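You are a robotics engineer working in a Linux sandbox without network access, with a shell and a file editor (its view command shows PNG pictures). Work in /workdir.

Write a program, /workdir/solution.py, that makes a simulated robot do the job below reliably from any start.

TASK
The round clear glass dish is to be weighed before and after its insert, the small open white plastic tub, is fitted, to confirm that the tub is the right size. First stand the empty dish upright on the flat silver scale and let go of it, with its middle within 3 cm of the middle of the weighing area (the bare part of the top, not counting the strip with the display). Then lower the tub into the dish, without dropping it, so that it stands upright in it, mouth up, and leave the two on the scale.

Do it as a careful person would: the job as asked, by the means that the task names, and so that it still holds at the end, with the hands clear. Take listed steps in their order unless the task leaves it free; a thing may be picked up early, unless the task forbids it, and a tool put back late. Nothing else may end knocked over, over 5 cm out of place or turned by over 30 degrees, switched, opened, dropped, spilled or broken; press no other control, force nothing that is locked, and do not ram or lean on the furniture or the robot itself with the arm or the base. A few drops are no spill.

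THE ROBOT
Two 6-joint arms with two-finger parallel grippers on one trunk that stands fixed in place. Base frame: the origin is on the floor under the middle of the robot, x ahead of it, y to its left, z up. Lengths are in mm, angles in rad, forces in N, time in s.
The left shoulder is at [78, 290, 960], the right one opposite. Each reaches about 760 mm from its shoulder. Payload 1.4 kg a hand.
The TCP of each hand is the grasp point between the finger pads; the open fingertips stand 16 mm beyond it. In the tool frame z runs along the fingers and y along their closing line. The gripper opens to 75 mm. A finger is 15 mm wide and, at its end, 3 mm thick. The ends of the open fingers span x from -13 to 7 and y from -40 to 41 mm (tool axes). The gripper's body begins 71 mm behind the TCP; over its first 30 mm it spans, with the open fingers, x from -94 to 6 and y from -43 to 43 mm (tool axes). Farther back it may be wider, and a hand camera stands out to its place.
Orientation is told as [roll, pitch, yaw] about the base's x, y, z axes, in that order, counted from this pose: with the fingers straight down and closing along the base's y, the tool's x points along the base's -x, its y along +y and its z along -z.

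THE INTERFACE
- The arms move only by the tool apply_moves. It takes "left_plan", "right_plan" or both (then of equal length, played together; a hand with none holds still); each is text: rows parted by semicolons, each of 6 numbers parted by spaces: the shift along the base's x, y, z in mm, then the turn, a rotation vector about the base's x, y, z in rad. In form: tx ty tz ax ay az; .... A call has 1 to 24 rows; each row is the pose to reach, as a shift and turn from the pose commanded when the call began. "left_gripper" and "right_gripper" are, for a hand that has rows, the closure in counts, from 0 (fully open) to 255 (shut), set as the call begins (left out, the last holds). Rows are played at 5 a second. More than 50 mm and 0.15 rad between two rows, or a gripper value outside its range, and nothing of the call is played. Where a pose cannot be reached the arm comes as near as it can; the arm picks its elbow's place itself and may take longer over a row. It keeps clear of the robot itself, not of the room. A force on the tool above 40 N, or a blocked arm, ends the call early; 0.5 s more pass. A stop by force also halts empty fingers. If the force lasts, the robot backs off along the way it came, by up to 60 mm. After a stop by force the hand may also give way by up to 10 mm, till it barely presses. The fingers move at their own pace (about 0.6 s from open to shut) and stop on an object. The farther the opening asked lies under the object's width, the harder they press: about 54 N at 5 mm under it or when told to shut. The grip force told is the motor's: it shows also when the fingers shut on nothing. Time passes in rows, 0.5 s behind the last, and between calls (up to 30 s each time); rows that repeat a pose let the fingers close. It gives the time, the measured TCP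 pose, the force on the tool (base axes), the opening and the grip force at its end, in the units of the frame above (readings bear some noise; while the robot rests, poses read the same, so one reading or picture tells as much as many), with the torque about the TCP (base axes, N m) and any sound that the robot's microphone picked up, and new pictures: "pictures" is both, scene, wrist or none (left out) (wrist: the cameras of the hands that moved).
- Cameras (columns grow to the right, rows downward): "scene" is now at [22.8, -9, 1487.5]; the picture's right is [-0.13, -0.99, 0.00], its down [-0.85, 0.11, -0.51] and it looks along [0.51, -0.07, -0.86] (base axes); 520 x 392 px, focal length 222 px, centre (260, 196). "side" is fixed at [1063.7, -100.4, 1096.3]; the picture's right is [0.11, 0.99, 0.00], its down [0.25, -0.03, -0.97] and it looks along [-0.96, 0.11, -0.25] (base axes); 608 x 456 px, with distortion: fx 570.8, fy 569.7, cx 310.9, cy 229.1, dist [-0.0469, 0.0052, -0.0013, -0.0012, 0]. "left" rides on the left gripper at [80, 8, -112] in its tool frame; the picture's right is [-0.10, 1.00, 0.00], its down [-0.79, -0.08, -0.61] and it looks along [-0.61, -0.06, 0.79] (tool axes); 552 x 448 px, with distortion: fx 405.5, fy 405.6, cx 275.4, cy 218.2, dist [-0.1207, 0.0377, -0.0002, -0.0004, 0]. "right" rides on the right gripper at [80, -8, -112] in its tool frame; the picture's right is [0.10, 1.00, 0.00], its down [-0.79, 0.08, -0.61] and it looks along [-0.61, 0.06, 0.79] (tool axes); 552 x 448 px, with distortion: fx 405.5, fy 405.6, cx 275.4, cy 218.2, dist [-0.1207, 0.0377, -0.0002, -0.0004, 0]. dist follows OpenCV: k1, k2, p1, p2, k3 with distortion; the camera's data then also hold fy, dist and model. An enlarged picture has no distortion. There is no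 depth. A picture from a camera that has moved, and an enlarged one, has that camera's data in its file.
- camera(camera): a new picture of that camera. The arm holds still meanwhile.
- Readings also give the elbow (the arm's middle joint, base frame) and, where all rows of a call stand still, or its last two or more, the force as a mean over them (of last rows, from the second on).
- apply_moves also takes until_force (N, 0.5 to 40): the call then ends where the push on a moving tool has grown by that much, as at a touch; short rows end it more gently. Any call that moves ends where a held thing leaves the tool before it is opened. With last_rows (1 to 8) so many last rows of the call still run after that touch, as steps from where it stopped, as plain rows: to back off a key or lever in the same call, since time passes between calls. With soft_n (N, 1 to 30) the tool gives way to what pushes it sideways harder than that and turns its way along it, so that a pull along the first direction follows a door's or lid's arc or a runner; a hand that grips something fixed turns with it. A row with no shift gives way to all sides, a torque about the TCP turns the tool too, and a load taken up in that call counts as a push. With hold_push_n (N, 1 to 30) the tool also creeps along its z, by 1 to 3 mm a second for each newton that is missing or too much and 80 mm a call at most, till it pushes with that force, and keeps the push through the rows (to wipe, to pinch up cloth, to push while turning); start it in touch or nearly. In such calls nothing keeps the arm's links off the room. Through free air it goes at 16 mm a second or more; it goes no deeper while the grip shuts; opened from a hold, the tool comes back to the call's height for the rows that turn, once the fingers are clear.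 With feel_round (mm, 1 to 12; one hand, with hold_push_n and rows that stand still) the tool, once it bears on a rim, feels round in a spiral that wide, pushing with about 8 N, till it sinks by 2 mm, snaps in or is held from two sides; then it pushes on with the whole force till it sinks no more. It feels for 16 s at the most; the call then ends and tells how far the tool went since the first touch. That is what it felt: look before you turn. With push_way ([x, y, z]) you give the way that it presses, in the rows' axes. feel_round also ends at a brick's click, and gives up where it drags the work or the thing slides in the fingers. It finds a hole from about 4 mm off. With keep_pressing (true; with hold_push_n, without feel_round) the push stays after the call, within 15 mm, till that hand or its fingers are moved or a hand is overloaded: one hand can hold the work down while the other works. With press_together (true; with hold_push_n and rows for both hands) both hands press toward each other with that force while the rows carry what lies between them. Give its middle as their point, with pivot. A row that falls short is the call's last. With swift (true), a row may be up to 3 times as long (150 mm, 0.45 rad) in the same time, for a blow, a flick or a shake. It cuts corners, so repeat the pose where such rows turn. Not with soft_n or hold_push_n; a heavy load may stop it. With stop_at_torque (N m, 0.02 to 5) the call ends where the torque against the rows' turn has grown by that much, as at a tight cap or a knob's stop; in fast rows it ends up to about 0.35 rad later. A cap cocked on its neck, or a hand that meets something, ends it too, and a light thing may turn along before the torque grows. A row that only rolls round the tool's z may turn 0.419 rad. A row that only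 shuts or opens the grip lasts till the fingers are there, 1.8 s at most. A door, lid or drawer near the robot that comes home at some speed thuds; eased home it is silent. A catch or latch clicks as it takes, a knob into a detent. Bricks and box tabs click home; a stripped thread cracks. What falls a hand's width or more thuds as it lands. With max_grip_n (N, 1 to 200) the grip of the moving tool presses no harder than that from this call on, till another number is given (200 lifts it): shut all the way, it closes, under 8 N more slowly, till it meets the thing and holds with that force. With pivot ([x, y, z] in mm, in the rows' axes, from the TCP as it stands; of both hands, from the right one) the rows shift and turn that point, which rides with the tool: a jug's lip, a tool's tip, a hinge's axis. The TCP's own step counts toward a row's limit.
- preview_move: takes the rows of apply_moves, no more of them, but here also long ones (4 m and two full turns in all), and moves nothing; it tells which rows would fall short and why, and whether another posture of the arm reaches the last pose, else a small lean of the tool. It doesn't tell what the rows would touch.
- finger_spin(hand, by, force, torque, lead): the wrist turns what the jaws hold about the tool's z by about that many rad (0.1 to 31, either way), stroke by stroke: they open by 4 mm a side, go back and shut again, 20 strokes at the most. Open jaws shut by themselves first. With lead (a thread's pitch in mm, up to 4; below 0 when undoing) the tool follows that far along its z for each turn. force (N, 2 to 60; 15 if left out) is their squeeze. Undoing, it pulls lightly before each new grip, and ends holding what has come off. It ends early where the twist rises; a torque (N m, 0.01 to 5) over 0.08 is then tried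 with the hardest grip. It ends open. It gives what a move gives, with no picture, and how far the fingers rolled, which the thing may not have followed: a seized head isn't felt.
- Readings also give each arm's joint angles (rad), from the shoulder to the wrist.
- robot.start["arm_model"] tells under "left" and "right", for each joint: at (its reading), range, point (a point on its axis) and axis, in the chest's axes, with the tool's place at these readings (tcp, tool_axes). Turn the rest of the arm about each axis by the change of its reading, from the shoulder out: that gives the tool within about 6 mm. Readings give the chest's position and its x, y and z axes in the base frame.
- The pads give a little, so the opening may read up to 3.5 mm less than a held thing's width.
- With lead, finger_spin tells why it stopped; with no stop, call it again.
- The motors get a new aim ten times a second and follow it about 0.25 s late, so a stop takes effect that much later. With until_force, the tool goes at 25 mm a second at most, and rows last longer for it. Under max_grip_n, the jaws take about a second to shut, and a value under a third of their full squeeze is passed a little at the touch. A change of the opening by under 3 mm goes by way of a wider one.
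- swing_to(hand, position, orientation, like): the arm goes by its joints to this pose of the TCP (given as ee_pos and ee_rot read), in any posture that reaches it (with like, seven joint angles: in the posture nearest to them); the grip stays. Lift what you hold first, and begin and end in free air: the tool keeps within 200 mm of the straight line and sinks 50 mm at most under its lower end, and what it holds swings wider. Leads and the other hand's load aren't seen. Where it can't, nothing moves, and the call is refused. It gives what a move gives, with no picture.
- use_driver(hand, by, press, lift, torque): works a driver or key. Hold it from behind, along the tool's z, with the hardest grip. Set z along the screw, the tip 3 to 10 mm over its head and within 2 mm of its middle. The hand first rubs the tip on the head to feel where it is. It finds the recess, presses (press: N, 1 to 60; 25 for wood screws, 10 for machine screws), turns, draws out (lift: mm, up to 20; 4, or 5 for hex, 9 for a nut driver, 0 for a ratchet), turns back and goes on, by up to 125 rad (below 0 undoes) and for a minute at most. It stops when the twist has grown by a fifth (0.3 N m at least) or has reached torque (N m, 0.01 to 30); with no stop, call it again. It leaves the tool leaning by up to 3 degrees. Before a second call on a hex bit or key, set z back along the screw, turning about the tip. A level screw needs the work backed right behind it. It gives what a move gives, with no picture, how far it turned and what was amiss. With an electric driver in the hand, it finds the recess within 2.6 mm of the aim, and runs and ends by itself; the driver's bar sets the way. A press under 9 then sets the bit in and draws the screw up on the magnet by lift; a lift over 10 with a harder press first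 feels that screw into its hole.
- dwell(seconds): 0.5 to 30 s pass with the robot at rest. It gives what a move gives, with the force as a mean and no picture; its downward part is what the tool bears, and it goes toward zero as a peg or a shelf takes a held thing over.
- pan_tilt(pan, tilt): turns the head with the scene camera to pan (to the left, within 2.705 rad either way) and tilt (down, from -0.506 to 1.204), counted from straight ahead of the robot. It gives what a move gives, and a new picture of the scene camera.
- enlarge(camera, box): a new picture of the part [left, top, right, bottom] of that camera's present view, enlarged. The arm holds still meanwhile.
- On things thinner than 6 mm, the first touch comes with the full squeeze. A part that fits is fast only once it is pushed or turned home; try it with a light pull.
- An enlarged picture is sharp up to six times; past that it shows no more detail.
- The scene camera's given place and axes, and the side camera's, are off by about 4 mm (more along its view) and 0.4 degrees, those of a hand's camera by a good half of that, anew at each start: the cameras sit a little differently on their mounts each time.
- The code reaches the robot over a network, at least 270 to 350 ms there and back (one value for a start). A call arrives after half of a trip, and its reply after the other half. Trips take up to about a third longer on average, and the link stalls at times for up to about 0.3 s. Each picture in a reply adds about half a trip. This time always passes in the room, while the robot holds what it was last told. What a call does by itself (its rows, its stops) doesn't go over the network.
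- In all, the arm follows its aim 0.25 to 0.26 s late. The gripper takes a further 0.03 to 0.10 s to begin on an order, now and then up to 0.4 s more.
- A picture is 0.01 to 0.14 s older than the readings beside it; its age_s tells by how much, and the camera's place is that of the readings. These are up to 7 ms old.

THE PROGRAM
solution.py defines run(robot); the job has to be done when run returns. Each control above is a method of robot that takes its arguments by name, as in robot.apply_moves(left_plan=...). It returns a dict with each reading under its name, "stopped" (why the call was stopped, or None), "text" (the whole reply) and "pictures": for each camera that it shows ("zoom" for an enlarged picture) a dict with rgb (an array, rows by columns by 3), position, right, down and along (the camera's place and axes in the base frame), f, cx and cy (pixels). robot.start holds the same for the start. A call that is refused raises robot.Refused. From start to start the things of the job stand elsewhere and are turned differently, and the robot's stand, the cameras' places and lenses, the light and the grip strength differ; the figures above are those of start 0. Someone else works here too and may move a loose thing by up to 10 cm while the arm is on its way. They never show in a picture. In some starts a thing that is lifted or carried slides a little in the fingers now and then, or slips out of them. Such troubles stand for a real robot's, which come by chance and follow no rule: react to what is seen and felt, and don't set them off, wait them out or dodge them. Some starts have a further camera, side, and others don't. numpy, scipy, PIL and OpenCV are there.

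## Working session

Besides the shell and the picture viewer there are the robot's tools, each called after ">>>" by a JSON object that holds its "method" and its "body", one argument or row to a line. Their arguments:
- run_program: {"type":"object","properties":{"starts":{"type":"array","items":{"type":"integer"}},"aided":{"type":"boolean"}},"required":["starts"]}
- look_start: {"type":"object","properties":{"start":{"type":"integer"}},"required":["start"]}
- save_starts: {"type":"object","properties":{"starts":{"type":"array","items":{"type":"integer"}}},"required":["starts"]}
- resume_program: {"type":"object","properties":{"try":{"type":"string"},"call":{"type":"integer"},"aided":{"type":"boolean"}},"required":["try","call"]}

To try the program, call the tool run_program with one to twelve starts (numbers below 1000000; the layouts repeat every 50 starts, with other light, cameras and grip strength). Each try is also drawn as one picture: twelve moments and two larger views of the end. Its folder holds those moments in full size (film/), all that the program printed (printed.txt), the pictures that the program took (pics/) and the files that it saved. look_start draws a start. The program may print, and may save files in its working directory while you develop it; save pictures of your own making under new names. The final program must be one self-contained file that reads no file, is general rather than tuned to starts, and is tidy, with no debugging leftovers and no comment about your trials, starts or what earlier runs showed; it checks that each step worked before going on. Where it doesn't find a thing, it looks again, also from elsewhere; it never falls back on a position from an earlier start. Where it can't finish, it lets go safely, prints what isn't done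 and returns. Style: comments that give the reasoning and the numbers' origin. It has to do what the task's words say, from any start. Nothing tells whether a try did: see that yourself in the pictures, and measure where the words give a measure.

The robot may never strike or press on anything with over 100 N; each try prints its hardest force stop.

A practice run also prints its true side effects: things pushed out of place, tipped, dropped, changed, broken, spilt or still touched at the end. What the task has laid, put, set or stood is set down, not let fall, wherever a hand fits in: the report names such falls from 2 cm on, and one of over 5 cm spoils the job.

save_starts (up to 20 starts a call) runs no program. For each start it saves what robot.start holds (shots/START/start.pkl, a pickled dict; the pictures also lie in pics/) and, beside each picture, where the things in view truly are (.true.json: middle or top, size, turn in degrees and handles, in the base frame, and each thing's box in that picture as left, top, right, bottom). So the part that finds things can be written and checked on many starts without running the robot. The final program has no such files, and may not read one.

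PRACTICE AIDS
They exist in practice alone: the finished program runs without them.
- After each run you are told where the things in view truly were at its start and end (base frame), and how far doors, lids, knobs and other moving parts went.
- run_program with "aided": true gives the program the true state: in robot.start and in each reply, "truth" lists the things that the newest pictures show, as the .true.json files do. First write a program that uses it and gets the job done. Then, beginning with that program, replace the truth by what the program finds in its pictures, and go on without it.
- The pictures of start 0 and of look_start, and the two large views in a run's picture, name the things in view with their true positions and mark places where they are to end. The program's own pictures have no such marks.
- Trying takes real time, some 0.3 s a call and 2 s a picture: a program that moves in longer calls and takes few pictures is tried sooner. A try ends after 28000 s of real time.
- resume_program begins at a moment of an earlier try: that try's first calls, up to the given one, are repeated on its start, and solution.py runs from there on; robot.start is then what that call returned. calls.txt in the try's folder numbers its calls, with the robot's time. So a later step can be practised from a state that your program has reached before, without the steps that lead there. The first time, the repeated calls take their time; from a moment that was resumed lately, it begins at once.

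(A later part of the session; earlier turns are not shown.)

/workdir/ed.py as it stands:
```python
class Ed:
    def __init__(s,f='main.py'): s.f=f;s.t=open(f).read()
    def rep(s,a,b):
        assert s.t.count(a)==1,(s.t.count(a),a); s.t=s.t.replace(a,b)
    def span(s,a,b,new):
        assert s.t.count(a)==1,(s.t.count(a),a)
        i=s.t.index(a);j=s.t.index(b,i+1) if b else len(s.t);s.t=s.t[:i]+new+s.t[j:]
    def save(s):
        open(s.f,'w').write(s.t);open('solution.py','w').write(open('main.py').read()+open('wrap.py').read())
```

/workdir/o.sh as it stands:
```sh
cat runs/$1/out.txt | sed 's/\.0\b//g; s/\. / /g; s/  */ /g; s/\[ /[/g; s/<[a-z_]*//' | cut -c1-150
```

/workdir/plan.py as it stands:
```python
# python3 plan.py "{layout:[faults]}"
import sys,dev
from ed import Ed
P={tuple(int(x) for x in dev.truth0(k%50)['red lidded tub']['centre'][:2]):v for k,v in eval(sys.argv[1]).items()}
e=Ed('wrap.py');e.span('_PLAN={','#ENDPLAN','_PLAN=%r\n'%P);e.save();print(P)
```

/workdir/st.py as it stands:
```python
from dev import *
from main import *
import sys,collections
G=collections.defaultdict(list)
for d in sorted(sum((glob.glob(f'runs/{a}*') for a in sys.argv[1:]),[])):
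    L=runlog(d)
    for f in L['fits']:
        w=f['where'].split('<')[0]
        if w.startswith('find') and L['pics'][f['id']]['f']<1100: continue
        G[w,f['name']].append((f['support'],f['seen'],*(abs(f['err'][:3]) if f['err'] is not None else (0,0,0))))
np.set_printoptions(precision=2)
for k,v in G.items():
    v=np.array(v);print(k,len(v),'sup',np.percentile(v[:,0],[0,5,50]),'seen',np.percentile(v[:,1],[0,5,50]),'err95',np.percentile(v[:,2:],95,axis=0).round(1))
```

>>> {"method": "run_program", "body": {
  "starts": [50,51,55,118],
  "aided": true
}}

```text
start 50: the program ran to its end; ended at 193 s after 110 calls; force stops 0; side effects: none; picture: runs/010_start50/film.png
truly, at the start (base frame, mm): rinsing dish middle [383.0, 85.0, 771.0], turned -86.0 degrees; parts scale pan top [438.0, -110.0, 769.0], turned -90.0 degrees; red lidded tub middle [516.0, 88.0, 771.0], turned 124.0 degrees; parts scale tare button middle [334.0, -165.0, 771.0], slid to -0.0 (shut 0.0, open 2.0); wad of old tape middle [500.0, 220.0, 775.0]; parts scale middle [420.0, -110.0, 760.0], turned -90.0 degrees; blue microfibre cloth middle [620.0, 263.0, 773.0], its own corners [[540.0, 332.0, 773.0], [550.0, 183.0, 773.0], [699.0, 193.0, 773.0], [690.0, 343.0, 773.0]], 100% lying open; bottle cap middle [610.0, -250.0, 881.0], turned -90.0 degrees; isopropyl alcohol bottle middle [610.0, -250.0, 818.0], turned -90.0 degrees
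truly, at the end (base frame, mm): rinsing dish middle [441.0, -109.0, 789.0], turned -115.0 degrees; parts scale pan top [438.0, -110.0, 769.0], turned -90.0 degrees; red lidded tub middle [439.0, -110.0, 793.0], turned 103.0 degrees; parts scale tare button middle [334.0, -165.0, 771.0], slid to -0.0 (shut 0.0, open 2.0); wad of old tape middle [500.0, 220.0, 775.0]; parts scale middle [420.0, -110.0, 760.0], turned -90.0 degrees; bottle cap middle [610.0, -250.0, 881.0], turned -90.0 degrees; isopropyl alcohol bottle middle [610.0, -250.0, 818.0], turned -90.0 degrees; blue microfibre cloth middle [620.0, 263.0, 773.0], its own corners [[540.0, 332.0, 773.0], [550.0, 183.0, 773.0], [699.0, 193.0, 773.0], [690.0, 343.0, 773.0]], 100% lying open
truly, parts that move: parts scale tare button slides from 0 (shut) to 2 (open) mm: -0 at the start, -0 to -0 on the way, -0 at the end; upper cabinet drawer slides from 0 (shut) to 360 (open) mm: 0 at the start, 0 to 0 on the way, 0 at the end; lower cabinet drawer slides from 0 (shut) to 360 (open) mm: 0 at the start, 0 to 0 on the way, 0 at the end
Trouble: injected drop.
Trouble: injected drop.
The dish stands on the scale with the tub upright in it.
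Not done as asked: the tub slipped from the fingers before it was all the way down.

start 51: the program ran to its end; ended at 234 s after 143 calls; force stops 0; side effects: none; picture: runs/010_start51/film.png
truly, at the start (base frame, mm): rinsing dish middle [407.0, -3.0, 771.0], turned -103.0 degrees; parts scale pan top [438.0, -160.0, 769.0], turned -90.0 degrees; red lidded tub middle [498.0, -17.0, 771.0], turned -98.0 degrees; parts scale tare button middle [334.0, -215.0, 771.0], slid to -0.0 (shut 0.0, open 2.0); parts scale middle [420.0, -160.0, 760.0], turned -90.0 degrees; wad of old tape middle [500.0, 170.0, 775.0]; bottle cap middle [610.0, -300.0, 881.0], turned -90.0 degrees; blue microfibre cloth middle [620.0, 212.0, 773.0], its own corners [[540.0, 282.0, 773.0], [550.0, 132.0, 773.0], [699.0, 143.0, 773.0], [690.0, 293.0, 773.0]], 100% lying open; isopropyl alcohol bottle middle [610.0, -300.0, 818.0], turned -90.0 degrees; upper cabinet drawer middle [484.0, -191.0, 631.0], slid to 0.0 (shut 0.0, open 360.0); white job ticket middle [650.0, -170.0, 752.0], its own corners [[617.0, -122.0, 752.0], [624.0, -222.0, 752.0], [683.0, -218.0, 752.0], [677.0, -118.0, 752.0]], 100% lying open
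truly, at the end (base frame, mm): rinsing dish middle [440.0, -159.0, 789.0], turned -135.0 degrees; parts scale pan top [438.0, -160.0, 769.0], turned -90.0 degrees; red lidded tub middle [442.0, -160.0, 793.0], turned -102.0 degrees; parts scale tare button middle [334.0, -215.0, 771.0], slid to -0.0 (shut 0.0, open 2.0); parts scale middle [420.0, -160.0, 760.0], turned -90.0 degrees; wad of old tape middle [500.0, 170.0, 775.0]; bottle cap middle [610.0, -300.0, 881.0], turned -90.0 degrees; isopropyl alcohol bottle middle [610.0, -300.0, 818.0], turned -90.0 degrees; blue microfibre cloth middle [620.0, 212.0, 773.0], its own corners [[540.0, 282.0, 773.0], [550.0, 132.0, 773.0], [699.0, 143.0, 773.0], [690.0, 293.0, 773.0]], 100% lying open
truly, parts that move: parts scale tare button slides from 0 (shut) to 2 (open) mm: -0 at the start, -0 to -0 on the way, -0 at the end; upper cabinet drawer slides from 0 (shut) to 360 (open) mm: 0 at the start, 0 to 0 on the way, 0 at the end; lower cabinet drawer slides from 0 (shut) to 360 (open) mm: 0 at the start, 0 to 0 on the way, 0 at the end
Trouble: the dish isn't where it was.
Trouble: injected drop.
The dish stands on the scale with the tub upright in it.

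start 55: the program ran to its end; ended at 327 s after 182 calls; force stops 0; side effects: none; picture: runs/010_start55/film.png
truly, at the start (base frame, mm): rinsing dish middle [341.0, 68.0, 771.0], turned -73.0 degrees; parts scale pan top [438.0, -160.0, 769.0], turned -90.0 degrees; red lidded tub middle [463.0, 60.0, 771.0], turned -130.0 degrees; parts scale tare button middle [334.0, -215.0, 771.0], slid to -0.0 (shut 0.0, open 2.0); parts scale middle [420.0, -160.0, 760.0], turned -90.0 degrees; wad of old tape middle [500.0, 170.0, 775.0]; bottle cap middle [610.0, -300.0, 881.0], turned -90.0 degrees; blue microfibre cloth middle [620.0, 212.0, 773.0], its own corners [[540.0, 282.0, 773.0], [550.0, 132.0, 773.0], [699.0, 143.0, 773.0], [690.0, 293.0, 773.0]], 100% lying open; isopropyl alcohol bottle middle [610.0, -300.0, 818.0], turned -90.0 degrees; upper cabinet drawer middle [484.0, -191.0, 631.0], slid to 0.0 (shut 0.0, open 360.0); wad of old tape middle [519.0, 439.0, 775.0]; white job ticket middle [650.0, -170.0, 752.0], its own corners [[617.0, -122.0, 752.0], [624.0, -222.0, 752.0], [683.0, -218.0, 752.0], [677.0, -118.0, 752.0]], 100% lying open
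truly, at the end (base frame, mm): rinsing dish middle [452.0, -148.0, 789.0], turned -76.0 degrees; parts scale pan top [438.0, -160.0, 769.0], turned -90.0 degrees; red lidded tub middle [451.0, -147.0, 793.0], turned -136.0 degrees; parts scale tare button middle [334.0, -215.0, 771.0], slid to -0.0 (shut 0.0, open 2.0); parts scale middle [420.0, -160.0, 760.0], turned -90.0 degrees; wad of old tape middle [519.0, 439.0, 775.0]; wad of old tape middle [500.0, 170.0, 775.0]; bottle cap middle [610.0, -300.0, 881.0], turned -90.0 degrees; isopropyl alcohol bottle middle [610.0, -300.0, 818.0], turned -90.0 degrees; blue microfibre cloth middle [620.0, 212.0, 773.0], its own corners [[540.0, 282.0, 773.0], [550.0, 132.0, 773.0], [699.0, 143.0, 773.0], [690.0, 293.0, 773.0]], 100% lying open
truly, parts that move: parts scale tare button slides from 0 (shut) to 2 (open) mm: -0 at the start, -0 to -0 on the way, -0 at the end; upper cabinet drawer slides from 0 (shut) to 360 (open) mm: 0 at the start, 0 to 0 on the way, 0 at the end; lower cabinet drawer slides from 0 (shut) to 360 (open) mm: 0 at the start, 0 to 0 on the way, 0 at the end; desk lamp switch slides from 0 (shut) to 2 (open) mm: -0 at the start, -0 to -0 on the way, -0 at the end
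Trouble: the dish isn't where it was.
Trouble: injected.
The dish stands on the scale with the tub upright in it.

start 118: the program ran to its end; ended at 169 s after 105 calls; force stops 0; side effects: none; picture: runs/010_start118/film.png
truly, at the start (base frame, mm): rinsing dish middle [483.0, 156.0, 771.0], turned 49.0 degrees; parts scale pan top [488.0, -60.0, 769.0], turned -90.0 degrees; red lidded tub middle [619.0, 90.0, 771.0], turned -66.0 degrees; parts scale tare button middle [384.0, -115.0, 771.0], slid to -0.0 (shut 0.0, open 2.0); parts scale middle [470.0, -60.0, 760.0], turned -90.0 degrees; wad of old tape middle [550.0, 270.0, 775.0]; blue microfibre cloth middle [670.0, 312.0, 773.0], its own corners [[590.0, 382.0, 773.0], [600.0, 232.0, 773.0], [749.0, 243.0, 773.0], [740.0, 393.0, 773.0]], 100% lying open; upper cabinet drawer middle [534.0, -91.0, 631.0], slid to 0.0 (shut 0.0, open 360.0); wad of old tape middle [569.0, 539.0, 775.0]
truly, at the end (base frame, mm): rinsing dish middle [491.0, -61.0, 789.0], turned 33.0 degrees; parts scale pan top [488.0, -60.0, 769.0], turned -90.0 degrees; red lidded tub middle [494.0, -61.0, 793.0], turned -92.0 degrees; parts scale tare button middle [384.0, -115.0, 771.0], slid to -0.0 (shut 0.0, open 2.0); wad of old tape middle [550.0, 270.0, 775.0]; parts scale middle [470.0, -60.0, 760.0], turned -90.0 degrees; bottle cap middle [660.0, -200.0, 881.0], turned -90.0 degrees
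truly, parts that move: parts scale tare button slides from 0 (shut) to 2 (open) mm: -0 at the start, -0 to -0 on the way, -0 at the end; upper cabinet drawer slides from 0 (shut) to 360 (open) mm: 0 at the start, 0 to 0 on the way, 0 at the end; lower cabinet drawer slides from 0 (shut) to 360 (open) mm: 0 at the start, 0 to 0 on the way, 0 at the end; desk lamp switch slides from 0 (shut) to 2 (open) mm: -0 at the start, -0 to -0 on the way, -0 at the end
Trouble: the dish isn't where it was.
The dish stands on the scale with the tub upright in it.
```

```bash
cd /workdir && for s in 50 51 55 118; do echo == $s; sh o.sh 010_start$s | grep -E '!!|GRIP|GRASP|HEAD.*lean [1-9]|Error'; done
```

```text
== 50
GRASP right dish 15 -1 34
c20 r GRIP (0,) 4.1 32.8 [384 84 773]/2 [516 88 771]/0
!! INJECT ('edge', 'dish', 8)
c27 r GRIP (0,) 0 8.1 [408 -7 781]/28 [516 88 771]/0
!! RETRY 27 injected drop
c28 r GRIP (15,) 15 0 [408 -7 781]/28 [516 88 771]/0
 p22 HEAD dish [409.2 -12.5 760.8] lean 28 sup 0.95 err [0.5 1.5 -0.2] 28
GRASP right dish 20 -1 34
c55 r GRIP (0,) 4.2 33 [409 -8 784]/26 [516 88 771]/0
c65 r GRIP (19.2,) 19.4 0.1 [441 -109 789]/0 [516 88 771]/0
GRASP left tub 25 -1 24
c88 l GRIP (0,) 4.7 32.8 [441 -109 789]/0 [514 85 772]/1
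!! INJECT ('rim', 'tub', 0)
c98 l GRIP (0,) 0 0 [441 -109 789]/0 [439 -110 793]/0
!! RETRY 98 injected drop
c99 l GRIP (5,) 5.9 0 [441 -109 789]/0 [439 -110 793]/0
== 51
GRASP right dish 15 -1 34
!! RETRY 15 the dish isn't where it was
GRASP right dish 15 -1 34
c36 r GRIP (0,) 4 30.6 [366 52 771]/1 [498 -17 771]/0
!! INJECT ('slide', 'dish', 8, 0.2)
c40 r GRIP (14,) 13.7 0.1 [365 48 771]/0 [498 -17 771]/0
c43 r GRIP (0,) 2.4 30.7 [367 51 771]/1 [498 -17 771]/0
c55 r GRIP (17.6,) 17.5 0 [441 -160 789]/0 [498 -17 771]/0
GRASP right tub 15 -1 24
c79 r GRIP (0,) 4.9 30.4 [441 -160 789]/0 [499 -19 772]/2
!! INJECT ('rim', 'tub', 17)
c89 r GRIP (0,) 0 0 [441 -160 789]/0 [440 -158 806]/48
!! RETRY 89 injected drop
c90 r GRIP (5,) 5.8 0.1 [441 -160 789]/0 [440 -158 806]/48
 p47 HEAD tub [447.5 -143.1 779.4] lean 49 sup 0.98 err [2.3 -0.7 -2.4] 48
GRASP right tub 15 1 24
c118 r GRIP (0,) 4.7 30.4 [441 -159 789]/0 [441 -159 806]/42
c131 r GRIP (9.8,) 9.8 0 [440 -159 789]/0 [442 -160 793]/0
== 55
!! INJECT ('blind', 'dish')
 p4 HEAD dish !! none
GRASP right dish 15 -1 34
!! RETRY 18 the dish isn't where it was
GRASP right dish 15 -1 34
c39 r GRIP (0,) 3.8 31.6 [361 2 772]/2 [463 60 771]/0
!! INJECT ('off', 'dish', -10, 35)
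c52 r GRIP (18.8,) 18.8 0.1 [429 -124 789]/0 [463 60 771]/0
GRASP right dish 15 -1 34
c75 r GRIP (0,) 3.6 31.4 [428 -127 790]/2 [463 60 771]/0
c84 r GRIP (18.6,) 18.5 0 [441 -158 789]/0 [463 60 771]/0
GRASP right tub 20 -1 24
c108 r GRIP (0,) 4.5 31.7 [441 -158 789]/0 [463 59 772]/2
!! INJECT ('back', 'tub')
!! RETRY 116 injected
!! INJECT ('slide', 'tub', 6, -0.3)
c121 r GRIP (14,) 14.4 0.1 [452 -148 789]/0 [470 54 771]/0
c123 r GRIP (0,) 4.1 31.7 [452 -148 789]/0 [466 54 772]/0
c129 r GRIP (9.1,) 8.4 0.1 [452 -148 789]/0 [463 51 771]/0
GRASP right tub 20 -1 24
c152 r GRIP (0,) 4.8 32 [452 -148 789]/0 [463 51 773]/3
c170 r GRIP (9.9,) 9.6 0.1 [452 -148 789]/0 [451 -147 793]/0
== 118
!! INJECT ('blind', 'tub')
 p2 HEAD tub !! none
GRASP left dish 30 -1 34
!! RETRY 18 the dish isn't where it was
GRASP right dish 15 -1 34
c39 r GRIP (0,) 3.8 31.2 [421 79 772]/2 [619 90 771]/0
c49 r GRIP (18.8,) 18.7 0 [490 -61 789]/0 [619 90 771]/0
!! INJECT ('tilt', 'tub', 50)
GRASP left tub 50 -1 24
c72 l GRIP (0,) 6.6 35.6 [490 -61 789]/0 [622 86 773]/2
c93 l GRIP (11.5,) 11.2 0.1 [491 -61 789]/0 [494 -61 793]/0
```

```bash
cd /workdir && sh o.sh 010_start51 | sed -n '/^c43/,/^c55/p' | cut -c1-125; python3 st.py 010; python3 plan.py "{}"; awk 'length>120' main.py; python3 -m pyflakes main.py 2>&1 | head -3
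```

```text
c43 r GRIP (0,) 2.4 30.7 [367 51 771]/1 [498 -17 771]/0
c44 r place_dish x1 [394 32 817.] miss [-1 -1.4 -5.5] w 2.6 F -0.1 [365 49 795]/1 [498 -17 771]/0
c45 r place_dish x1 [391 31 808.] miss [-3.2 -2.6 -4.5] w 2.6 F -0.5 [362 51 787]/9 [498 -17 771]/0
c47 r bring x2 [386 28 811.] miss [2.7 0.9 -0.4] w 2.6 F -1 [365 52 793]/11 [498 -17 771]/0
c49 r bring x2 [452 -194 811.] miss [0.2 1.3 1.4] w 2.6 F 1.1 [443 -156 798]/11 [498 -17 771]/0
 p23 check_load dish [451.8 -155.2 767.9] lean 10.5 sup 0.94 seen 0.73 err [-0.3 -0.8 -0.6] 11
 p23 resight_scale scale [426.8 -160 757.9] lean 0.1 sup 0.99 seen 0.19 err [0.1 -0.8 -0.5 -0.1 0 0.1] 
c52 r bring x2 [454 -194 808.] miss [-0 0.1 0.1] w 2.6 F -0.3 [440 -160 794]/1 [498 -17 771]/0
 p24 check_load dish [445.3 -158.9 762.5] lean 0.4 sup 0.97 seen 0.73 err [-1.5 0.5 -1.7] 1
c54 r bring x1 [454 -194 800.] miss [0.8 -1 2.4] w 2.6 F 0.3 [441 -160 789]/1 [498 -17 771]/0
c55 r GRIP (17.6,) 17.5 0 [441 -160 789]/0 [498 -17 771]/0
('find_scale', 'scale') 38 sup [0.68 0.68 0.87] seen [1. 1. 1.] err95 [2.  0.7 3. ]
('learn_mount', 'fingers') 17 sup [1. 1. 1.] seen [1. 1. 1.] err95 [0. 0. 0.]
('sight_scale', 'scale') 34 sup [0.96 0.98 0.99] seen [0.81 0.83 0.88] err95 [ 6.8 11.6 10.2]
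('confirm', 'dish') 20 sup [0.69 0.7  0.97] seen [0.99 1.   1.  ] err95 [99.9 91.2 10.6]
('resight', 'dish') 44 sup [0.36 0.5  0.95] seen [0.53 0.59 0.89] err95 [28.  46.3  6.1]
('find_by_head', 'tub') 126 sup [0.37 0.5  0.65] seen [0.68 1.   1.  ] err95 [118.6  74.7  12. ]
('confirm', 'tub') 20 sup [0.51 0.63 0.98] seen [1. 1. 1.] err95 [ 3.2  2.4 16.3]
('find_by_head', 'dish') 60 sup [0.44 0.45 0.6 ] seen [0.9  0.95 1.  ] err95 [136.1 125.2   2.1]
('check_load', 'dish') 16 sup [0.92 0.93 0.95] seen [0.64 0.65 0.68] err95 [3.7 6.2 2.9]
('resight_scale', 'scale') 8 sup [0.98 0.99 0.99] seen [0.18 0.18 0.19] err95 [4.3 5.1 3.5]
('resight', 'tub') 27 sup [0.95 0.95 0.98] seen [0.8  0.81 0.92] err95 [ 4.7  7.9 11. ]
('check_load', 'tub') 23 sup [0.92 0.95 0.98] seen [0.63 0.63 0.67] err95 [3.9 7.9 3.2]
{}
            change += np.linalg.solve(weighted @ slope + np.diag(freedom ** -2.0), weighted @ miss - change / freedom ** 2)
python3.13: No module named pyflakes
```

>>> {"method": "run_program", "body": {
  "starts": [102,104,106,107,108,110,111,112,113,114,115,117],
  "aided": true
}}

```text
start 102: the program ran to its end; ended at 173 s after 108 calls; force stops 0; side effects: none; picture: runs/011_start102/film.png
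truly, at the start (base frame, mm): rinsing dish middle [390.0, 113.0, 771.0], turned 180.0 degrees; parts scale pan top [438.0, -110.0, 769.0], turned -90.0 degrees; red lidded tub middle [529.0, 46.0, 771.0], turned -51.0 degrees; parts scale tare button middle [334.0, -165.0, 771.0], slid to -0.0 (shut 0.0, open 2.0); parts scale middle [420.0, -110.0, 760.0], turned -90.0 degrees; wad of old tape middle [500.0, 220.0, 775.0]; bottle cap middle [610.0, -250.0, 881.0], turned -90.0 degrees; blue microfibre cloth middle [620.0, 263.0, 773.0], its own corners [[540.0, 332.0, 773.0], [550.0, 183.0, 773.0], [699.0, 193.0, 773.0], [690.0, 343.0, 773.0]], 100% lying open; isopropyl alcohol bottle middle [610.0, -250.0, 818.0], turned -90.0 degrees; upper cabinet drawer middle [484.0, -141.0, 631.0], slid to 0.0 (shut 0.0, open 360.0)
truly, at the end (base frame, mm): rinsing dish middle [439.0, -112.0, 789.0], turned 157.0 degrees; parts scale pan top [438.0, -110.0, 769.0], turned -90.0 degrees; red lidded tub middle [442.0, -110.0, 793.0], turned -72.0 degrees; parts scale tare button middle [334.0, -165.0, 771.0], slid to -0.0 (shut 0.0, open 2.0); wad of old tape middle [500.0, 220.0, 775.0]; parts scale middle [420.0, -110.0, 760.0], turned -90.0 degrees; bottle cap middle [610.0, -250.0, 881.0], turned -90.0 degrees; wad of old tape middle [519.0, 489.0, 775.0]; isopropyl alcohol bottle middle [610.0, -250.0, 818.0], turned -90.0 degrees; blue microfibre cloth middle [620.0, 263.0, 773.0], its own corners [[540.0, 332.0, 773.0], [550.0, 183.0, 773.0], [699.0, 193.0, 773.0], [690.0, 343.0, 773.0]], 100% lying open
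truly, parts that move: parts scale tare button slides from 0 (shut) to 2 (open) mm: -0 at the start, -0 to -0 on the way, -0 at the end; upper cabinet drawer slides from 0 (shut) to 360 (open) mm: 0 at the start, 0 to 0 on the way, 0 at the end; lower cabinet drawer slides from 0 (shut) to 360 (open) mm: 0 at the start, 0 to 0 on the way, 0 at the end
Trouble: the dish isn't where it was.
The dish stands on the scale with the tub upright in it.

start 104: the program ran to its end; ended at 139 s after 85 calls; force stops 0; side effects: none; picture: runs/011_start104/film.png
truly, at the start (base frame, mm): rinsing dish middle [354.0, 46.0, 771.0], turned 169.0 degrees; parts scale pan top [438.0, -160.0, 769.0], turned -90.0 degrees; red lidded tub middle [516.0, 15.0, 771.0], turned -78.0 degrees; parts scale tare button middle [334.0, -215.0, 771.0], slid to -0.0 (shut 0.0, open 2.0); parts scale middle [420.0, -160.0, 760.0], turned -90.0 degrees; wad of old tape middle [500.0, 170.0, 775.0]; bottle cap middle [610.0, -300.0, 881.0], turned -90.0 degrees
truly, at the end (base frame, mm): rinsing dish middle [442.0, -162.0, 789.0], turned 141.0 degrees; parts scale pan top [438.0, -160.0, 769.0], turned -90.0 degrees; red lidded tub middle [440.0, -159.0, 793.0], turned -92.0 degrees; parts scale tare button middle [334.0, -215.0, 771.0], slid to -0.0 (shut 0.0, open 2.0); parts scale middle [420.0, -160.0, 760.0], turned -90.0 degrees; wad of old tape middle [519.0, 439.0, 775.0]; wad of old tape middle [500.0, 170.0, 775.0]; bottle cap middle [610.0, -300.0, 881.0], turned -90.0 degrees; isopropyl alcohol bottle middle [610.0, -300.0, 818.0], turned -90.0 degrees; blue microfibre cloth middle [620.0, 212.0, 773.0], its own corners [[540.0, 282.0, 773.0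], [550.0, 132.0, 773.0], [699.0, 143.0, 773.0], [690.0, 293.0, 773.0]], 100% lying open
truly, parts that move: parts scale tare button slides from 0 (shut) to 2 (open) mm: -0 at the start, -0 to -0 on the way, -0 at the end; upper cabinet drawer slides from 0 (shut) to 360 (open) mm: 0 at the start, 0 to 0 on the way, 0 at the end; lower cabinet drawer slides from 0 (shut) to 360 (open) mm: 0 at the start, 0 to 0 on the way, 0 at the end
The dish stands on the scale with the tub upright in it.

start 106: the program ran to its end; ended at 139 s after 88 calls; force stops 0; side effects: none; picture: runs/011_start106/film.png
truly, at the start (base frame, mm): rinsing dish middle [394.0, -10.0, 771.0], turned 118.0 degrees; parts scale pan top [438.0, -160.0, 769.0], turned -90.0 degrees; red lidded tub middle [584.0, -58.0, 771.0], turned 139.0 degrees; parts scale tare button middle [334.0, -215.0, 771.0], slid to -0.0 (shut 0.0, open 2.0); parts scale middle [420.0, -160.0, 760.0], turned -90.0 degrees; bottle cap middle [610.0, -300.0, 881.0], turned -90.0 degrees; wad of old tape middle [500.0, 170.0, 775.0]; isopropyl alcohol bottle middle [610.0, -300.0, 818.0], turned -90.0 degrees; upper cabinet drawer middle [484.0, -191.0, 631.0], slid to 0.0 (shut 0.0, open 360.0); white job ticket middle [650.0, -170.0, 752.0], its own corners [[617.0, -122.0, 752.0], [624.0, -222.0, 752.0], [683.0, -218.0, 752.0], [677.0, -118.0, 752.0]], 100% lying open; blue microfibre cloth middle [620.0, 212.0, 773.0], its own corners [[540.0, 282.0, 773.0], [550.0, 132.0, 773.0], [699.0, 143.0, 773.0], [690.0, 293.0, 773.0]], 100% lying open; desk lamp middle [651.0, -400.0, 979.0], turned -110.0 degrees
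truly, at the end (base frame, mm): rinsing dish middle [440.0, -159.0, 789.0], turned 100.0 degrees; parts scale pan top [438.0, -160.0, 769.0], turned -90.0 degrees; red lidded tub middle [439.0, -156.0, 793.0], turned 132.0 degrees; parts scale tare button middle [334.0, -215.0, 771.0], slid to -0.0 (shut 0.0, open 2.0); parts scale middle [420.0, -160.0, 760.0], turned -90.0 degrees; wad of old tape middle [500.0, 170.0, 775.0]; bottle cap middle [610.0, -300.0, 881.0], turned -90.0 degrees; isopropyl alcohol bottle middle [610.0, -300.0, 818.0], turned -90.0 degrees; blue microfibre cloth middle [620.0, 212.0, 773.0], its own corners [[540.0, 282.0, 773.0], [550.0, 132.0, 773.0], [699.0, 143.0, 773.0], [690.0, 293.0, 773.0]], 100% lying open
truly, parts that move: parts scale tare button slides from 0 (shut) to 2 (open) mm: -0 at the start, -0 to -0 on the way, -0 at the end; upper cabinet drawer slides from 0 (shut) to 360 (open) mm: 0 at the start, 0 to 0 on the way, 0 at the end; lower cabinet drawer slides from 0 (shut) to 360 (open) mm: 0 at the start, 0 to 0 on the way, 0 at the end
The dish stands on the scale with the tub upright in it.

start 107: the program ran to its end; ended at 152 s after 89 calls; force stops 0; side effects: none; picture: runs/011_start107/film.png
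truly, at the start (base frame, mm): rinsing dish middle [450.0, 110.0, 771.0], turned -41.0 degrees; parts scale pan top [438.0, -60.0, 769.0], turned -90.0 degrees; red lidded tub middle [573.0, 99.0, 771.0], turned 145.0 degrees; parts scale tare button middle [334.0, -115.0, 771.0], slid to -0.0 (shut 0.0, open 2.0); parts scale middle [420.0, -60.0, 760.0], turned -90.0 degrees; wad of old tape middle [500.0, 270.0, 775.0]; blue microfibre cloth middle [620.0, 313.0, 773.0], its own corners [[540.0, 382.0, 773.0], [550.0, 233.0, 773.0], [699.0, 243.0, 773.0], [690.0, 393.0, 773.0]], 100% lying open; bottle cap middle [610.0, -200.0, 881.0], turned -90.0 degrees; isopropyl alcohol bottle middle [610.0, -200.0, 818.0], turned -90.0 degrees; upper cabinet drawer middle [484.0, -91.0, 631.0], slid to 0.0 (shut 0.0, open 360.0)
truly, at the end (base frame, mm): rinsing dish middle [438.0, -63.0, 789.0], turned -52.0 degrees; parts scale pan top [438.0, -60.0, 769.0], turned -90.0 degrees; red lidded tub middle [441.0, -61.0, 793.0], turned 119.0 degrees; parts scale tare button middle [334.0, -115.0, 771.0], slid to -0.0 (shut 0.0, open 2.0); wad of old tape middle [500.0, 270.0, 775.0]; bottle cap middle [610.0, -200.0, 881.0], turned -90.0 degrees; parts scale middle [420.0, -60.0, 760.0], turned -90.0 degrees; isopropyl alcohol bottle middle [610.0, -200.0, 818.0], turned -90.0 degrees; blue microfibre cloth middle [620.0, 313.0, 773.0], its own corners [[540.0, 382.0, 773.0], [550.0, 233.0, 773.0], [699.0, 243.0, 773.0], [690.0, 393.0, 773.0]], 100% lying open
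truly, parts that move: parts scale tare button slides from 0 (shut) to 2 (open) mm: -0 at the start, -0 to -0 on the way, -0 at the end; upper cabinet drawer slides from 0 (shut) to 360 (open) mm: 0 at the start, 0 to 0 on the way, 0 at the end; lower cabinet drawer slides from 0 (shut) to 360 (open) mm: 0 at the start, 0 to 0 on the way, 0 at the end; desk lamp switch slides from 0 (shut) to 2 (open) mm: -0 at the start, -0 to -0 on the way, -0 at the end
The dish stands on the scale with the tub upright in it.

start 108: the program ran to its end; ended at 151 s after 92 calls; force stops 0; side effects: none; picture: runs/011_start108/film.png
truly, at the start (base frame, mm): rinsing dish middle [346.0, 8.0, 771.0], turned -159.0 degrees; parts scale pan top [438.0, -160.0, 769.0], turned -90.0 degrees; red lidded tub middle [502.0, 59.0, 771.0], turned 11.0 degrees; parts scale tare button middle [334.0, -215.0, 771.0], slid to -0.0 (shut 0.0, open 2.0); parts scale middle [420.0, -160.0, 760.0], turned -90.0 degrees; wad of old tape middle [500.0, 170.0, 775.0]; bottle cap middle [610.0, -300.0, 881.0], turned -90.0 degrees; isopropyl alcohol bottle middle [610.0, -300.0, 818.0], turned -90.0 degrees; upper cabinet drawer middle [484.0, -191.0, 631.0], slid to 0.0 (shut 0.0, open 360.0); white job ticket middle [650.0, -170.0, 752.0], its own corners [[617.0, -122.0, 752.0], [624.0, -222.0, 752.0], [683.0, -218.0, 752.0], [677.0, -118.0, 752.0]], 100% lying open
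truly, at the end (base frame, mm): rinsing dish middle [442.0, -162.0, 789.0], turned -180.0 degrees; parts scale pan top [438.0, -160.0, 769.0], turned -90.0 degrees; red lidded tub middle [440.0, -158.0, 793.0], turned -4.0 degrees; parts scale tare button middle [334.0, -215.0, 771.0], slid to -0.0 (shut 0.0, open 2.0); parts scale middle [420.0, -160.0, 760.0], turned -90.0 degrees; wad of old tape middle [500.0, 170.0, 775.0]; bottle cap middle [610.0, -300.0, 881.0], turned -90.0 degrees; isopropyl alcohol bottle middle [610.0, -300.0, 818.0], turned -90.0 degrees; blue microfibre cloth middle [620.0, 212.0, 773.0], its own corners [[540.0, 282.0, 773.0], [550.0, 132.0, 773.0], [699.0, 143.0, 773.0], [690.0, 293.0, 773.0]], 100% lying open
truly, parts that move: parts scale tare button slides from 0 (shut) to 2 (open) mm: -0 at the start, -0 to -0 on the way, -0 at the end; upper cabinet drawer slides from 0 (shut) to 360 (open) mm: 0 at the start, 0 to 0 on the way, 0 at the end; lower cabinet drawer slides from 0 (shut) to 360 (open) mm: 0 at the start, 0 to 0 on the way, 0 at the end
The dish stands on the scale with the tub upright in it.

start 110: the program ran to its end; ended at 152 s after 92 calls; force stops 0; side effects: none; picture: runs/011_start110/film.png
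truly, at the start (base frame, mm): rinsing dish middle [354.0, 25.0, 771.0], turned 76.0 degrees; parts scale pan top [438.0, -160.0, 769.0], turned -90.0 degrees; red lidded tub middle [552.0, 17.0, 771.0], turned 121.0 degrees; parts scale tare button middle [334.0, -215.0, 771.0], slid to -0.0 (shut 0.0, open 2.0); parts scale middle [420.0, -160.0, 760.0], turned -90.0 degrees; wad of old tape middle [500.0, 170.0, 775.0]; bottle cap middle [610.0, -300.0, 881.0], turned -90.0 degrees; blue microfibre cloth middle [620.0, 212.0, 773.0], its own corners [[540.0, 282.0, 773.0], [550.0, 132.0, 773.0], [699.0, 143.0, 773.0], [690.0, 293.0, 773.0]], 100% lying open; isopropyl alcohol bottle middle [610.0, -300.0, 818.0], turned -90.0 degrees; upper cabinet drawer middle [484.0, -191.0, 631.0], slid to 0.0 (shut 0.0, open 360.0); white job ticket middle [650.0, -170.0, 752.0], its own corners [[617.0, -122.0, 752.0], [624.0, -222.0, 752.0], [683.0, -218.0, 752.0], [677.0, -118.0, 752.0]], 100% lying open
truly, at the end (base frame, mm): rinsing dish middle [448.0, -162.0, 789.0], turned 49.0 degrees; parts scale pan top [438.0, -160.0, 769.0], turned -90.0 degrees; red lidded tub middle [447.0, -158.0, 793.0], turned 107.0 degrees; parts scale tare button middle [334.0, -215.0, 771.0], slid to -0.0 (shut 0.0, open 2.0); parts scale middle [420.0, -160.0, 760.0], turned -90.0 degrees; wad of old tape middle [500.0, 170.0, 775.0]; bottle cap middle [610.0, -300.0, 881.0], turned -90.0 degrees; isopropyl alcohol bottle middle [610.0, -300.0, 818.0], turned -90.0 degrees; blue microfibre cloth middle [620.0, 212.0, 773.0], its own corners [[540.0, 282.0, 773.0], [550.0, 132.0, 773.0], [699.0, 143.0, 773.0], [690.0, 293.0, 773.0]], 100% lying open
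truly, parts that move: parts scale tare button slides from 0 (shut) to 2 (open) mm: -0 at the start, -0 to -0 on the way, -0 at the end; upper cabinet drawer slides from 0 (shut) to 360 (open) mm: 0 at the start, 0 to 0 on the way, 0 at the end; lower cabinet drawer slides from 0 (shut) to 360 (open) mm: 0 at the start, 0 to 0 on the way, 0 at the end
The dish stands on the scale with the tub upright in it.

start 111: the program ran to its end; ended at 138 s after 87 calls; force stops 0; side effects: none; picture: runs/011_start111/film.png
truly, at the start (base frame, mm): rinsing dish middle [418.0, -1.0, 771.0], turned -22.0 degrees; parts scale pan top [488.0, -160.0, 769.0], turned -90.0 degrees; red lidded tub middle [588.0, -3.0, 771.0], turned -36.0 degrees; parts scale tare button middle [384.0, -215.0, 771.0], slid to -0.0 (shut 0.0, open 2.0); wad of old tape middle [550.0, 170.0, 775.0]; parts scale middle [470.0, -160.0, 760.0], turned -90.0 degrees; blue microfibre cloth middle [670.0, 212.0, 773.0], its own corners [[590.0, 282.0, 773.0], [600.0, 132.0, 773.0], [749.0, 143.0, 773.0], [740.0, 293.0, 773.0]], 100% lying open
truly, at the end (base frame, mm): rinsing dish middle [491.0, -161.0, 789.0], turned -40.0 degrees; parts scale pan top [488.0, -160.0, 769.0], turned -90.0 degrees; red lidded tub middle [490.0, -158.0, 793.0], turned -46.0 degrees; parts scale tare button middle [384.0, -215.0, 771.0], slid to -0.0 (shut 0.0, open 2.0); parts scale middle [470.0, -160.0, 760.0], turned -90.0 degrees; wad of old tape middle [569.0, 439.0, 775.0]; wad of old tape middle [550.0, 170.0, 775.0]; bottle cap middle [660.0, -300.0, 881.0], turned -90.0 degrees
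truly, parts that move: parts scale tare button slides from 0 (shut) to 2 (open) mm: -0 at the start, -0 to -0 on the way, -0 at the end; upper cabinet drawer slides from 0 (shut) to 360 (open) mm: 0 at the start, 0 to 0 on the way, 0 at the end; lower cabinet drawer slides from 0 (shut) to 360 (open) mm: 0 at the start, 0 to 0 on the way, 0 at the end
The dish stands on the scale with the tub upright in it.

start 112: the program ran to its end; ended at 142 s after 87 calls; force stops 0; side effects: none; picture: runs/011_start112/film.png
truly, at the start (base frame, mm): rinsing dish middle [351.0, 91.0, 771.0], turned 170.0 degrees; parts scale pan top [438.0, -110.0, 769.0], turned -90.0 degrees; red lidded tub middle [513.0, 61.0, 771.0], turned -5.0 degrees; wad of old tape middle [500.0, 220.0, 775.0]; parts scale tare button middle [334.0, -165.0, 771.0], slid to -0.0 (shut 0.0, open 2.0); parts scale middle [420.0, -110.0, 760.0], turned -90.0 degrees; blue microfibre cloth middle [620.0, 263.0, 773.0], its own corners [[540.0, 332.0, 773.0], [550.0, 183.0, 773.0], [699.0, 193.0, 773.0], [690.0, 343.0, 773.0]], 100% lying open; wad of old tape middle [519.0, 489.0, 775.0]; bottle cap middle [610.0, -250.0, 881.0], turned -90.0 degrees; upper cabinet drawer middle [484.0, -141.0, 631.0], slid to 0.0 (shut 0.0, open 360.0)
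truly, at the end (base frame, mm): rinsing dish middle [437.0, -111.0, 789.0], turned 147.0 degrees; parts scale pan top [438.0, -110.0, 769.0], turned -90.0 degrees; red lidded tub middle [440.0, -111.0, 793.0], turned -22.0 degrees; parts scale tare button middle [334.0, -165.0, 771.0], slid to -0.0 (shut 0.0, open 2.0); wad of old tape middle [500.0, 220.0, 775.0]; parts scale middle [420.0, -110.0, 760.0], turned -90.0 degrees; bottle cap middle [610.0, -250.0, 881.0], turned -90.0 degrees; isopropyl alcohol bottle middle [610.0, -250.0, 818.0], turned -90.0 degrees; blue microfibre cloth middle [620.0, 263.0, 773.0], its own corners [[540.0, 332.0, 773.0], [550.0, 183.0, 773.0], [699.0, 193.0, 773.0], [690.0, 343.0, 773.0]], 100% lying open
truly, parts that move: parts scale tare button slides from 0 (shut) to 2 (open) mm: -0 at the start, -0 to -0 on the way, -0 at the end; upper cabinet drawer slides from 0 (shut) to 360 (open) mm: 0 at the start, 0 to 0 on the way, 0 at the end; lower cabinet drawer slides from 0 (shut) to 360 (open) mm: 0 at the start, 0 to 0 on the way, 0 at the end
The dish stands on the scale with the tub upright in it.

start 113: the program ran to its end; ended at 148 s after 90 calls; force stops 0; side effects: none; picture: runs/011_start113/film.png
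truly, at the start (base frame, mm): rinsing dish middle [357.0, 98.0, 771.0], turned 104.0 degrees; parts scale pan top [438.0, -110.0, 769.0], turned -90.0 degrees; red lidded tub middle [580.0, 70.0, 771.0], turned 60.0 degrees; parts scale tare button middle [334.0, -165.0, 771.0], slid to -0.0 (shut 0.0, open 2.0); parts scale middle [420.0, -110.0, 760.0], turned -90.0 degrees; wad of old tape middle [500.0, 220.0, 775.0]; bottle cap middle [610.0, -250.0, 881.0], turned -90.0 degrees; blue microfibre cloth middle [620.0, 262.0, 773.0], its own corners [[540.0, 332.0, 773.0], [550.0, 182.0, 773.0], [699.0, 193.0, 773.0], [690.0, 343.0, 773.0]], 100% lying open; upper cabinet drawer middle [484.0, -141.0, 631.0], slid to 0.0 (shut 0.0, open 360.0); isopropyl alcohol bottle middle [610.0, -250.0, 818.0], turned -90.0 degrees; white job ticket middle [650.0, -120.0, 752.0], its own corners [[617.0, -72.0, 752.0], [624.0, -172.0, 752.0], [684.0, -168.0, 752.0], [677.0, -68.0, 752.0]], 100% lying open
truly, at the end (base frame, mm): rinsing dish middle [438.0, -114.0, 789.0], turned 77.0 degrees; parts scale pan top [438.0, -110.0, 769.0], turned -90.0 degrees; red lidded tub middle [441.0, -111.0, 793.0], turned 30.0 degrees; parts scale tare button middle [334.0, -165.0, 771.0], slid to -0.0 (shut 0.0, open 2.0); wad of old tape middle [500.0, 220.0, 775.0]; parts scale middle [420.0, -110.0, 760.0], turned -90.0 degrees; wad of old tape middle [519.0, 489.0, 775.0]; bottle cap middle [610.0, -250.0, 881.0], turned -90.0 degrees; isopropyl alcohol bottle middle [610.0, -250.0, 818.0], turned -90.0 degrees; blue microfibre cloth middle [620.0, 262.0, 773.0], its own corners [[540.0, 332.0, 773.0], [550.0, 182.0, 773.0], [699.0, 193.0, 773.0], [690.0, 343.0, 773.0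]], 100% lying open
truly, parts that move: parts scale tare button slides from 0 (shut) to 2 (open) mm: -0 at the start, -0 to -0 on the way, -0 at the end; upper cabinet drawer slides from 0 (shut) to 360 (open) mm: 0 at the start, 0 to 0 on the way, 0 at the end; lower cabinet drawer slides from 0 (shut) to 360 (open) mm: 0 at the start, 0 to 0 on the way, 0 at the end
The dish stands on the scale with the tub upright in it.

start 114: the program ran to its end; ended at 159 s after 97 calls; force stops 0; side effects: none; picture: runs/011_start114/film.png
truly, at the start (base frame, mm): rinsing dish middle [396.0, 103.0, 771.0], turned 15.0 degrees; parts scale pan top [488.0, -60.0, 769.0], turned -90.0 degrees; red lidded tub middle [572.0, 140.0, 771.0], turned 62.0 degrees; parts scale tare button middle [384.0, -115.0, 771.0], slid to -0.0 (shut 0.0, open 2.0); parts scale middle [470.0, -60.0, 760.0], turned -90.0 degrees; wad of old tape middle [550.0, 270.0, 775.0]; blue microfibre cloth middle [670.0, 313.0, 773.0], its own corners [[590.0, 382.0, 773.0], [600.0, 233.0, 773.0], [749.0, 243.0, 773.0], [740.0, 393.0, 773.0]], 100% lying open; bottle cap middle [660.0, -200.0, 881.0], turned -90.0 degrees; upper cabinet drawer middle [534.0, -91.0, 631.0], slid to 0.0 (shut 0.0, open 360.0)
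truly, at the end (base frame, mm): rinsing dish middle [491.0, -62.0, 789.0], turned -4.0 degrees; parts scale pan top [488.0, -60.0, 769.0], turned -90.0 degrees; red lidded tub middle [494.0, -60.0, 793.0], turned 39.0 degrees; parts scale tare button middle [384.0, -115.0, 771.0], slid to -0.0 (shut 0.0, open 2.0); wad of old tape middle [550.0, 270.0, 775.0]; parts scale middle [470.0, -60.0, 760.0], turned -90.0 degrees; bottle cap middle [660.0, -200.0, 881.0], turned -90.0 degrees
truly, parts that move: parts scale tare button slides from 0 (shut) to 2 (open) mm: -0 at the start, -0 to -0 on the way, -0 at the end; upper cabinet drawer slides from 0 (shut) to 360 (open) mm: 0 at the start, 0 to 0 on the way, 0 at the end; lower cabinet drawer slides from 0 (shut) to 360 (open) mm: 0 at the start, 0 to 0 on the way, 0 at the end
The dish stands on the scale with the tub upright in it.

start 115: the program ran to its end; ended at 163 s after 104 calls; force stops 0; side effects: none; picture: runs/011_start115/film.png
truly, at the start (base frame, mm): rinsing dish middle [399.0, 87.0, 771.0], turned 81.0 degrees; parts scale pan top [438.0, -60.0, 769.0], turned -90.0 degrees; red lidded tub middle [555.0, 165.0, 771.0], turned -50.0 degrees; parts scale tare button middle [334.0, -115.0, 771.0], slid to -0.0 (shut 0.0, open 2.0); parts scale middle [420.0, -60.0, 760.0], turned -90.0 degrees; wad of old tape middle [500.0, 270.0, 775.0]; blue microfibre cloth middle [620.0, 312.0, 773.0], its own corners [[540.0, 382.0, 773.0], [550.0, 232.0, 773.0], [699.0, 243.0, 773.0], [690.0, 393.0, 773.0]], 100% lying open; bottle cap middle [610.0, -200.0, 881.0], turned -90.0 degrees; isopropyl alcohol bottle middle [610.0, -200.0, 818.0], turned -90.0 degrees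; upper cabinet drawer middle [484.0, -91.0, 631.0], slid to 0.0 (shut 0.0, open 360.0); white job ticket middle [650.0, -70.0, 752.0], its own corners [[617.0, -22.0, 752.0], [624.0, -122.0, 752.0], [684.0, -118.0, 752.0], [677.0, -18.0, 752.0]], 100% lying open
truly, at the end (base frame, mm): rinsing dish middle [437.0, -63.0, 789.0], turned 78.0 degrees; parts scale pan top [438.0, -60.0, 769.0], turned -90.0 degrees; red lidded tub middle [439.0, -60.0, 793.0], turned -78.0 degrees; parts scale tare button middle [334.0, -115.0, 771.0], slid to -0.0 (shut 0.0, open 2.0); wad of old tape middle [500.0, 270.0, 775.0]; bottle cap middle [610.0, -200.0, 881.0], turned -90.0 degrees; parts scale middle [420.0, -60.0, 760.0], turned -90.0 degrees; isopropyl alcohol bottle middle [610.0, -200.0, 818.0], turned -90.0 degrees; blue microfibre cloth middle [620.0, 312.0, 773.0], its own corners [[540.0, 382.0, 773.0], [550.0, 232.0, 773.0], [699.0, 243.0, 773.0], [690.0, 393.0, 773.0]], 100% lying open
truly, parts that move: parts scale tare button slides from 0 (shut) to 2 (open) mm: -0 at the start, -0 to -0 on the way, -0 at the end; upper cabinet drawer slides from 0 (shut) to 360 (open) mm: 0 at the start, 0 to 0 on the way, 0 at the end; lower cabinet drawer slides from 0 (shut) to 360 (open) mm: 0 at the start, 0 to 0 on the way, 0 at the end
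Trouble: the dish isn't where it was.
The dish stands on the scale with the tub upright in it.

start 117: the program ran to its end; ended at 133 s after 85 calls; force stops 0; side effects: none; picture: runs/011_start117/film.png
truly, at the start (base frame, mm): rinsing dish middle [396.0, 72.0, 771.0], turned -45.0 degrees; parts scale pan top [438.0, -110.0, 769.0], turned -90.0 degrees; red lidded tub middle [585.0, 96.0, 771.0], turned 116.0 degrees; parts scale tare button middle [334.0, -165.0, 771.0], slid to -0.0 (shut 0.0, open 2.0); parts scale middle [420.0, -110.0, 760.0], turned -90.0 degrees; wad of old tape middle [500.0, 220.0, 775.0]; blue microfibre cloth middle [620.0, 263.0, 773.0], its own corners [[540.0, 332.0, 773.0], [550.0, 183.0, 773.0], [699.0, 193.0, 773.0], [690.0, 343.0, 773.0]], 100% lying open; bottle cap middle [610.0, -250.0, 881.0], turned -90.0 degrees; upper cabinet drawer middle [484.0, -141.0, 631.0], slid to 0.0 (shut 0.0, open 360.0); isopropyl alcohol bottle middle [610.0, -250.0, 818.0], turned -90.0 degrees
truly, at the end (base frame, mm): rinsing dish middle [436.0, -111.0, 789.0], turned -63.0 degrees; parts scale pan top [438.0, -110.0, 769.0], turned -90.0 degrees; red lidded tub middle [439.0, -108.0, 793.0], turned 88.0 degrees; parts scale tare button middle [334.0, -165.0, 771.0], slid to -0.0 (shut 0.0, open 2.0); wad of old tape middle [500.0, 220.0, 775.0]; parts scale middle [420.0, -110.0, 760.0], turned -90.0 degrees; bottle cap middle [610.0, -250.0, 881.0], turned -90.0 degrees; wad of old tape middle [519.0, 489.0, 775.0]; isopropyl alcohol bottle middle [610.0, -250.0, 818.0], turned -90.0 degrees; blue microfibre cloth middle [620.0, 263.0, 773.0], its own corners [[540.0, 332.0, 773.0], [550.0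, 183.0, 773.0], [699.0, 193.0, 773.0], [690.0, 343.0, 773.0]], 100% lying open
truly, parts that move: parts scale tare button slides from 0 (shut) to 2 (open) mm: -0 at the start, -0 to -0 on the way, -0 at the end; upper cabinet drawer slides from 0 (shut) to 360 (open) mm: 0 at the start, 0 to 0 on the way, 0 at the end; lower cabinet drawer slides from 0 (shut) to 360 (open) mm: 0 at the start, 0 to 0 on the way, 0 at the end
The dish stands on the scale with the tub upright in it.
```

```bash
cd /workdir && python3 st.py 011; for d in runs/011*; do echo ${d#runs/} $(sh o.sh ${d#runs/} | grep -E '!!|GRASP|Error'); done
```

```text
('find_scale', 'scale') 76 sup [0.68 0.68 0.88] seen [1. 1. 1.] err95 [2.1 0.3 2.9]
('confirm', 'tub') 38 sup [0.94 0.95 0.98] seen [1. 1. 1.] err95 [3.4 2.1 1.9]
('confirm', 'dish') 38 sup [0.95 0.95 0.97] seen [0.99 1.   1.  ] err95 [2.2 2.3 3.8]
('learn_mount', 'fingers') 26 sup [0.98 1.   1.  ] seen [1. 1. 1.] err95 [0. 0. 0.]
('sight_scale', 'scale') 52 sup [0.99 0.99 0.99] seen [0.61 0.74 0.88] err95 [ 7.3 16.1 20. ]
('resight', 'dish') 100 sup [0.24 0.9  0.95] seen [0.41 0.59 0.9 ] err95 [4.5 8.4 9. ]
('find_by_head', 'tub') 138 sup [0.38 0.49 0.62] seen [0.89 1.   1.  ] err95 [124.6 115.2   5.1]
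('check_load', 'dish') 36 sup [0.9  0.91 0.94] seen [0.63 0.63 0.69] err95 [3.8 5.5 4.8]
('resight_scale', 'scale') 24 sup [0.92 0.93 0.99] seen [0.18 0.19 0.21] err95 [4.1 3.4 5.6]
('resight', 'tub') 60 sup [0.92 0.93 0.97] seen [0.82 0.83 0.94] err95 [5.8 6.9 8.4]
('check_load', 'tub') 72 sup [0.94 0.95 0.98] seen [0.64 0.65 0.67] err95 [3.9 4.5 2.5]
('find_by_head', 'dish') 132 sup [0.43 0.48 0.63] seen [0.83 1.   1.  ] err95 [120.2  58.4   2.9]
011_start102 GRASP right dish 15 -1 34 !! RETRY 15 the dish isn't where it was GRASP right dish 15 -1 34 GRASP left tub 25 -1 24
011_start104 GRASP right dish 15 -1 34 GRASP right tub 20 -1 24
011_start106 GRASP right dish 15 -1 34 GRASP right tub 30 -1 24
011_start107 GRASP left dish 20 -1 34 GRASP left tub 20 -1 24
011_start108 GRASP right dish 15 -1 34 GRASP right tub 25 -1 24
011_start110 GRASP right dish 15 -1 34 GRASP right tub 30 -1 24
011_start111 GRASP right dish 15 -1 34 GRASP right tub 35 -1 24
011_start112 GRASP right dish 15 -1 34 GRASP left tub 25 -1 24
011_start113 GRASP right dish 15 -1 34 GRASP left tub 30 -1 24
011_start114 GRASP right dish 15 -1 34 GRASP left tub 25 -1 24
011_start115 GRASP right dish 15 -1 34 !! RETRY 15 the dish isn't where it was GRASP left dish 15 -1 34 GRASP left tub 20 -1 24
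011_start117 GRASP right dish 15 -1 34 GRASP left tub 25 -1 24
```

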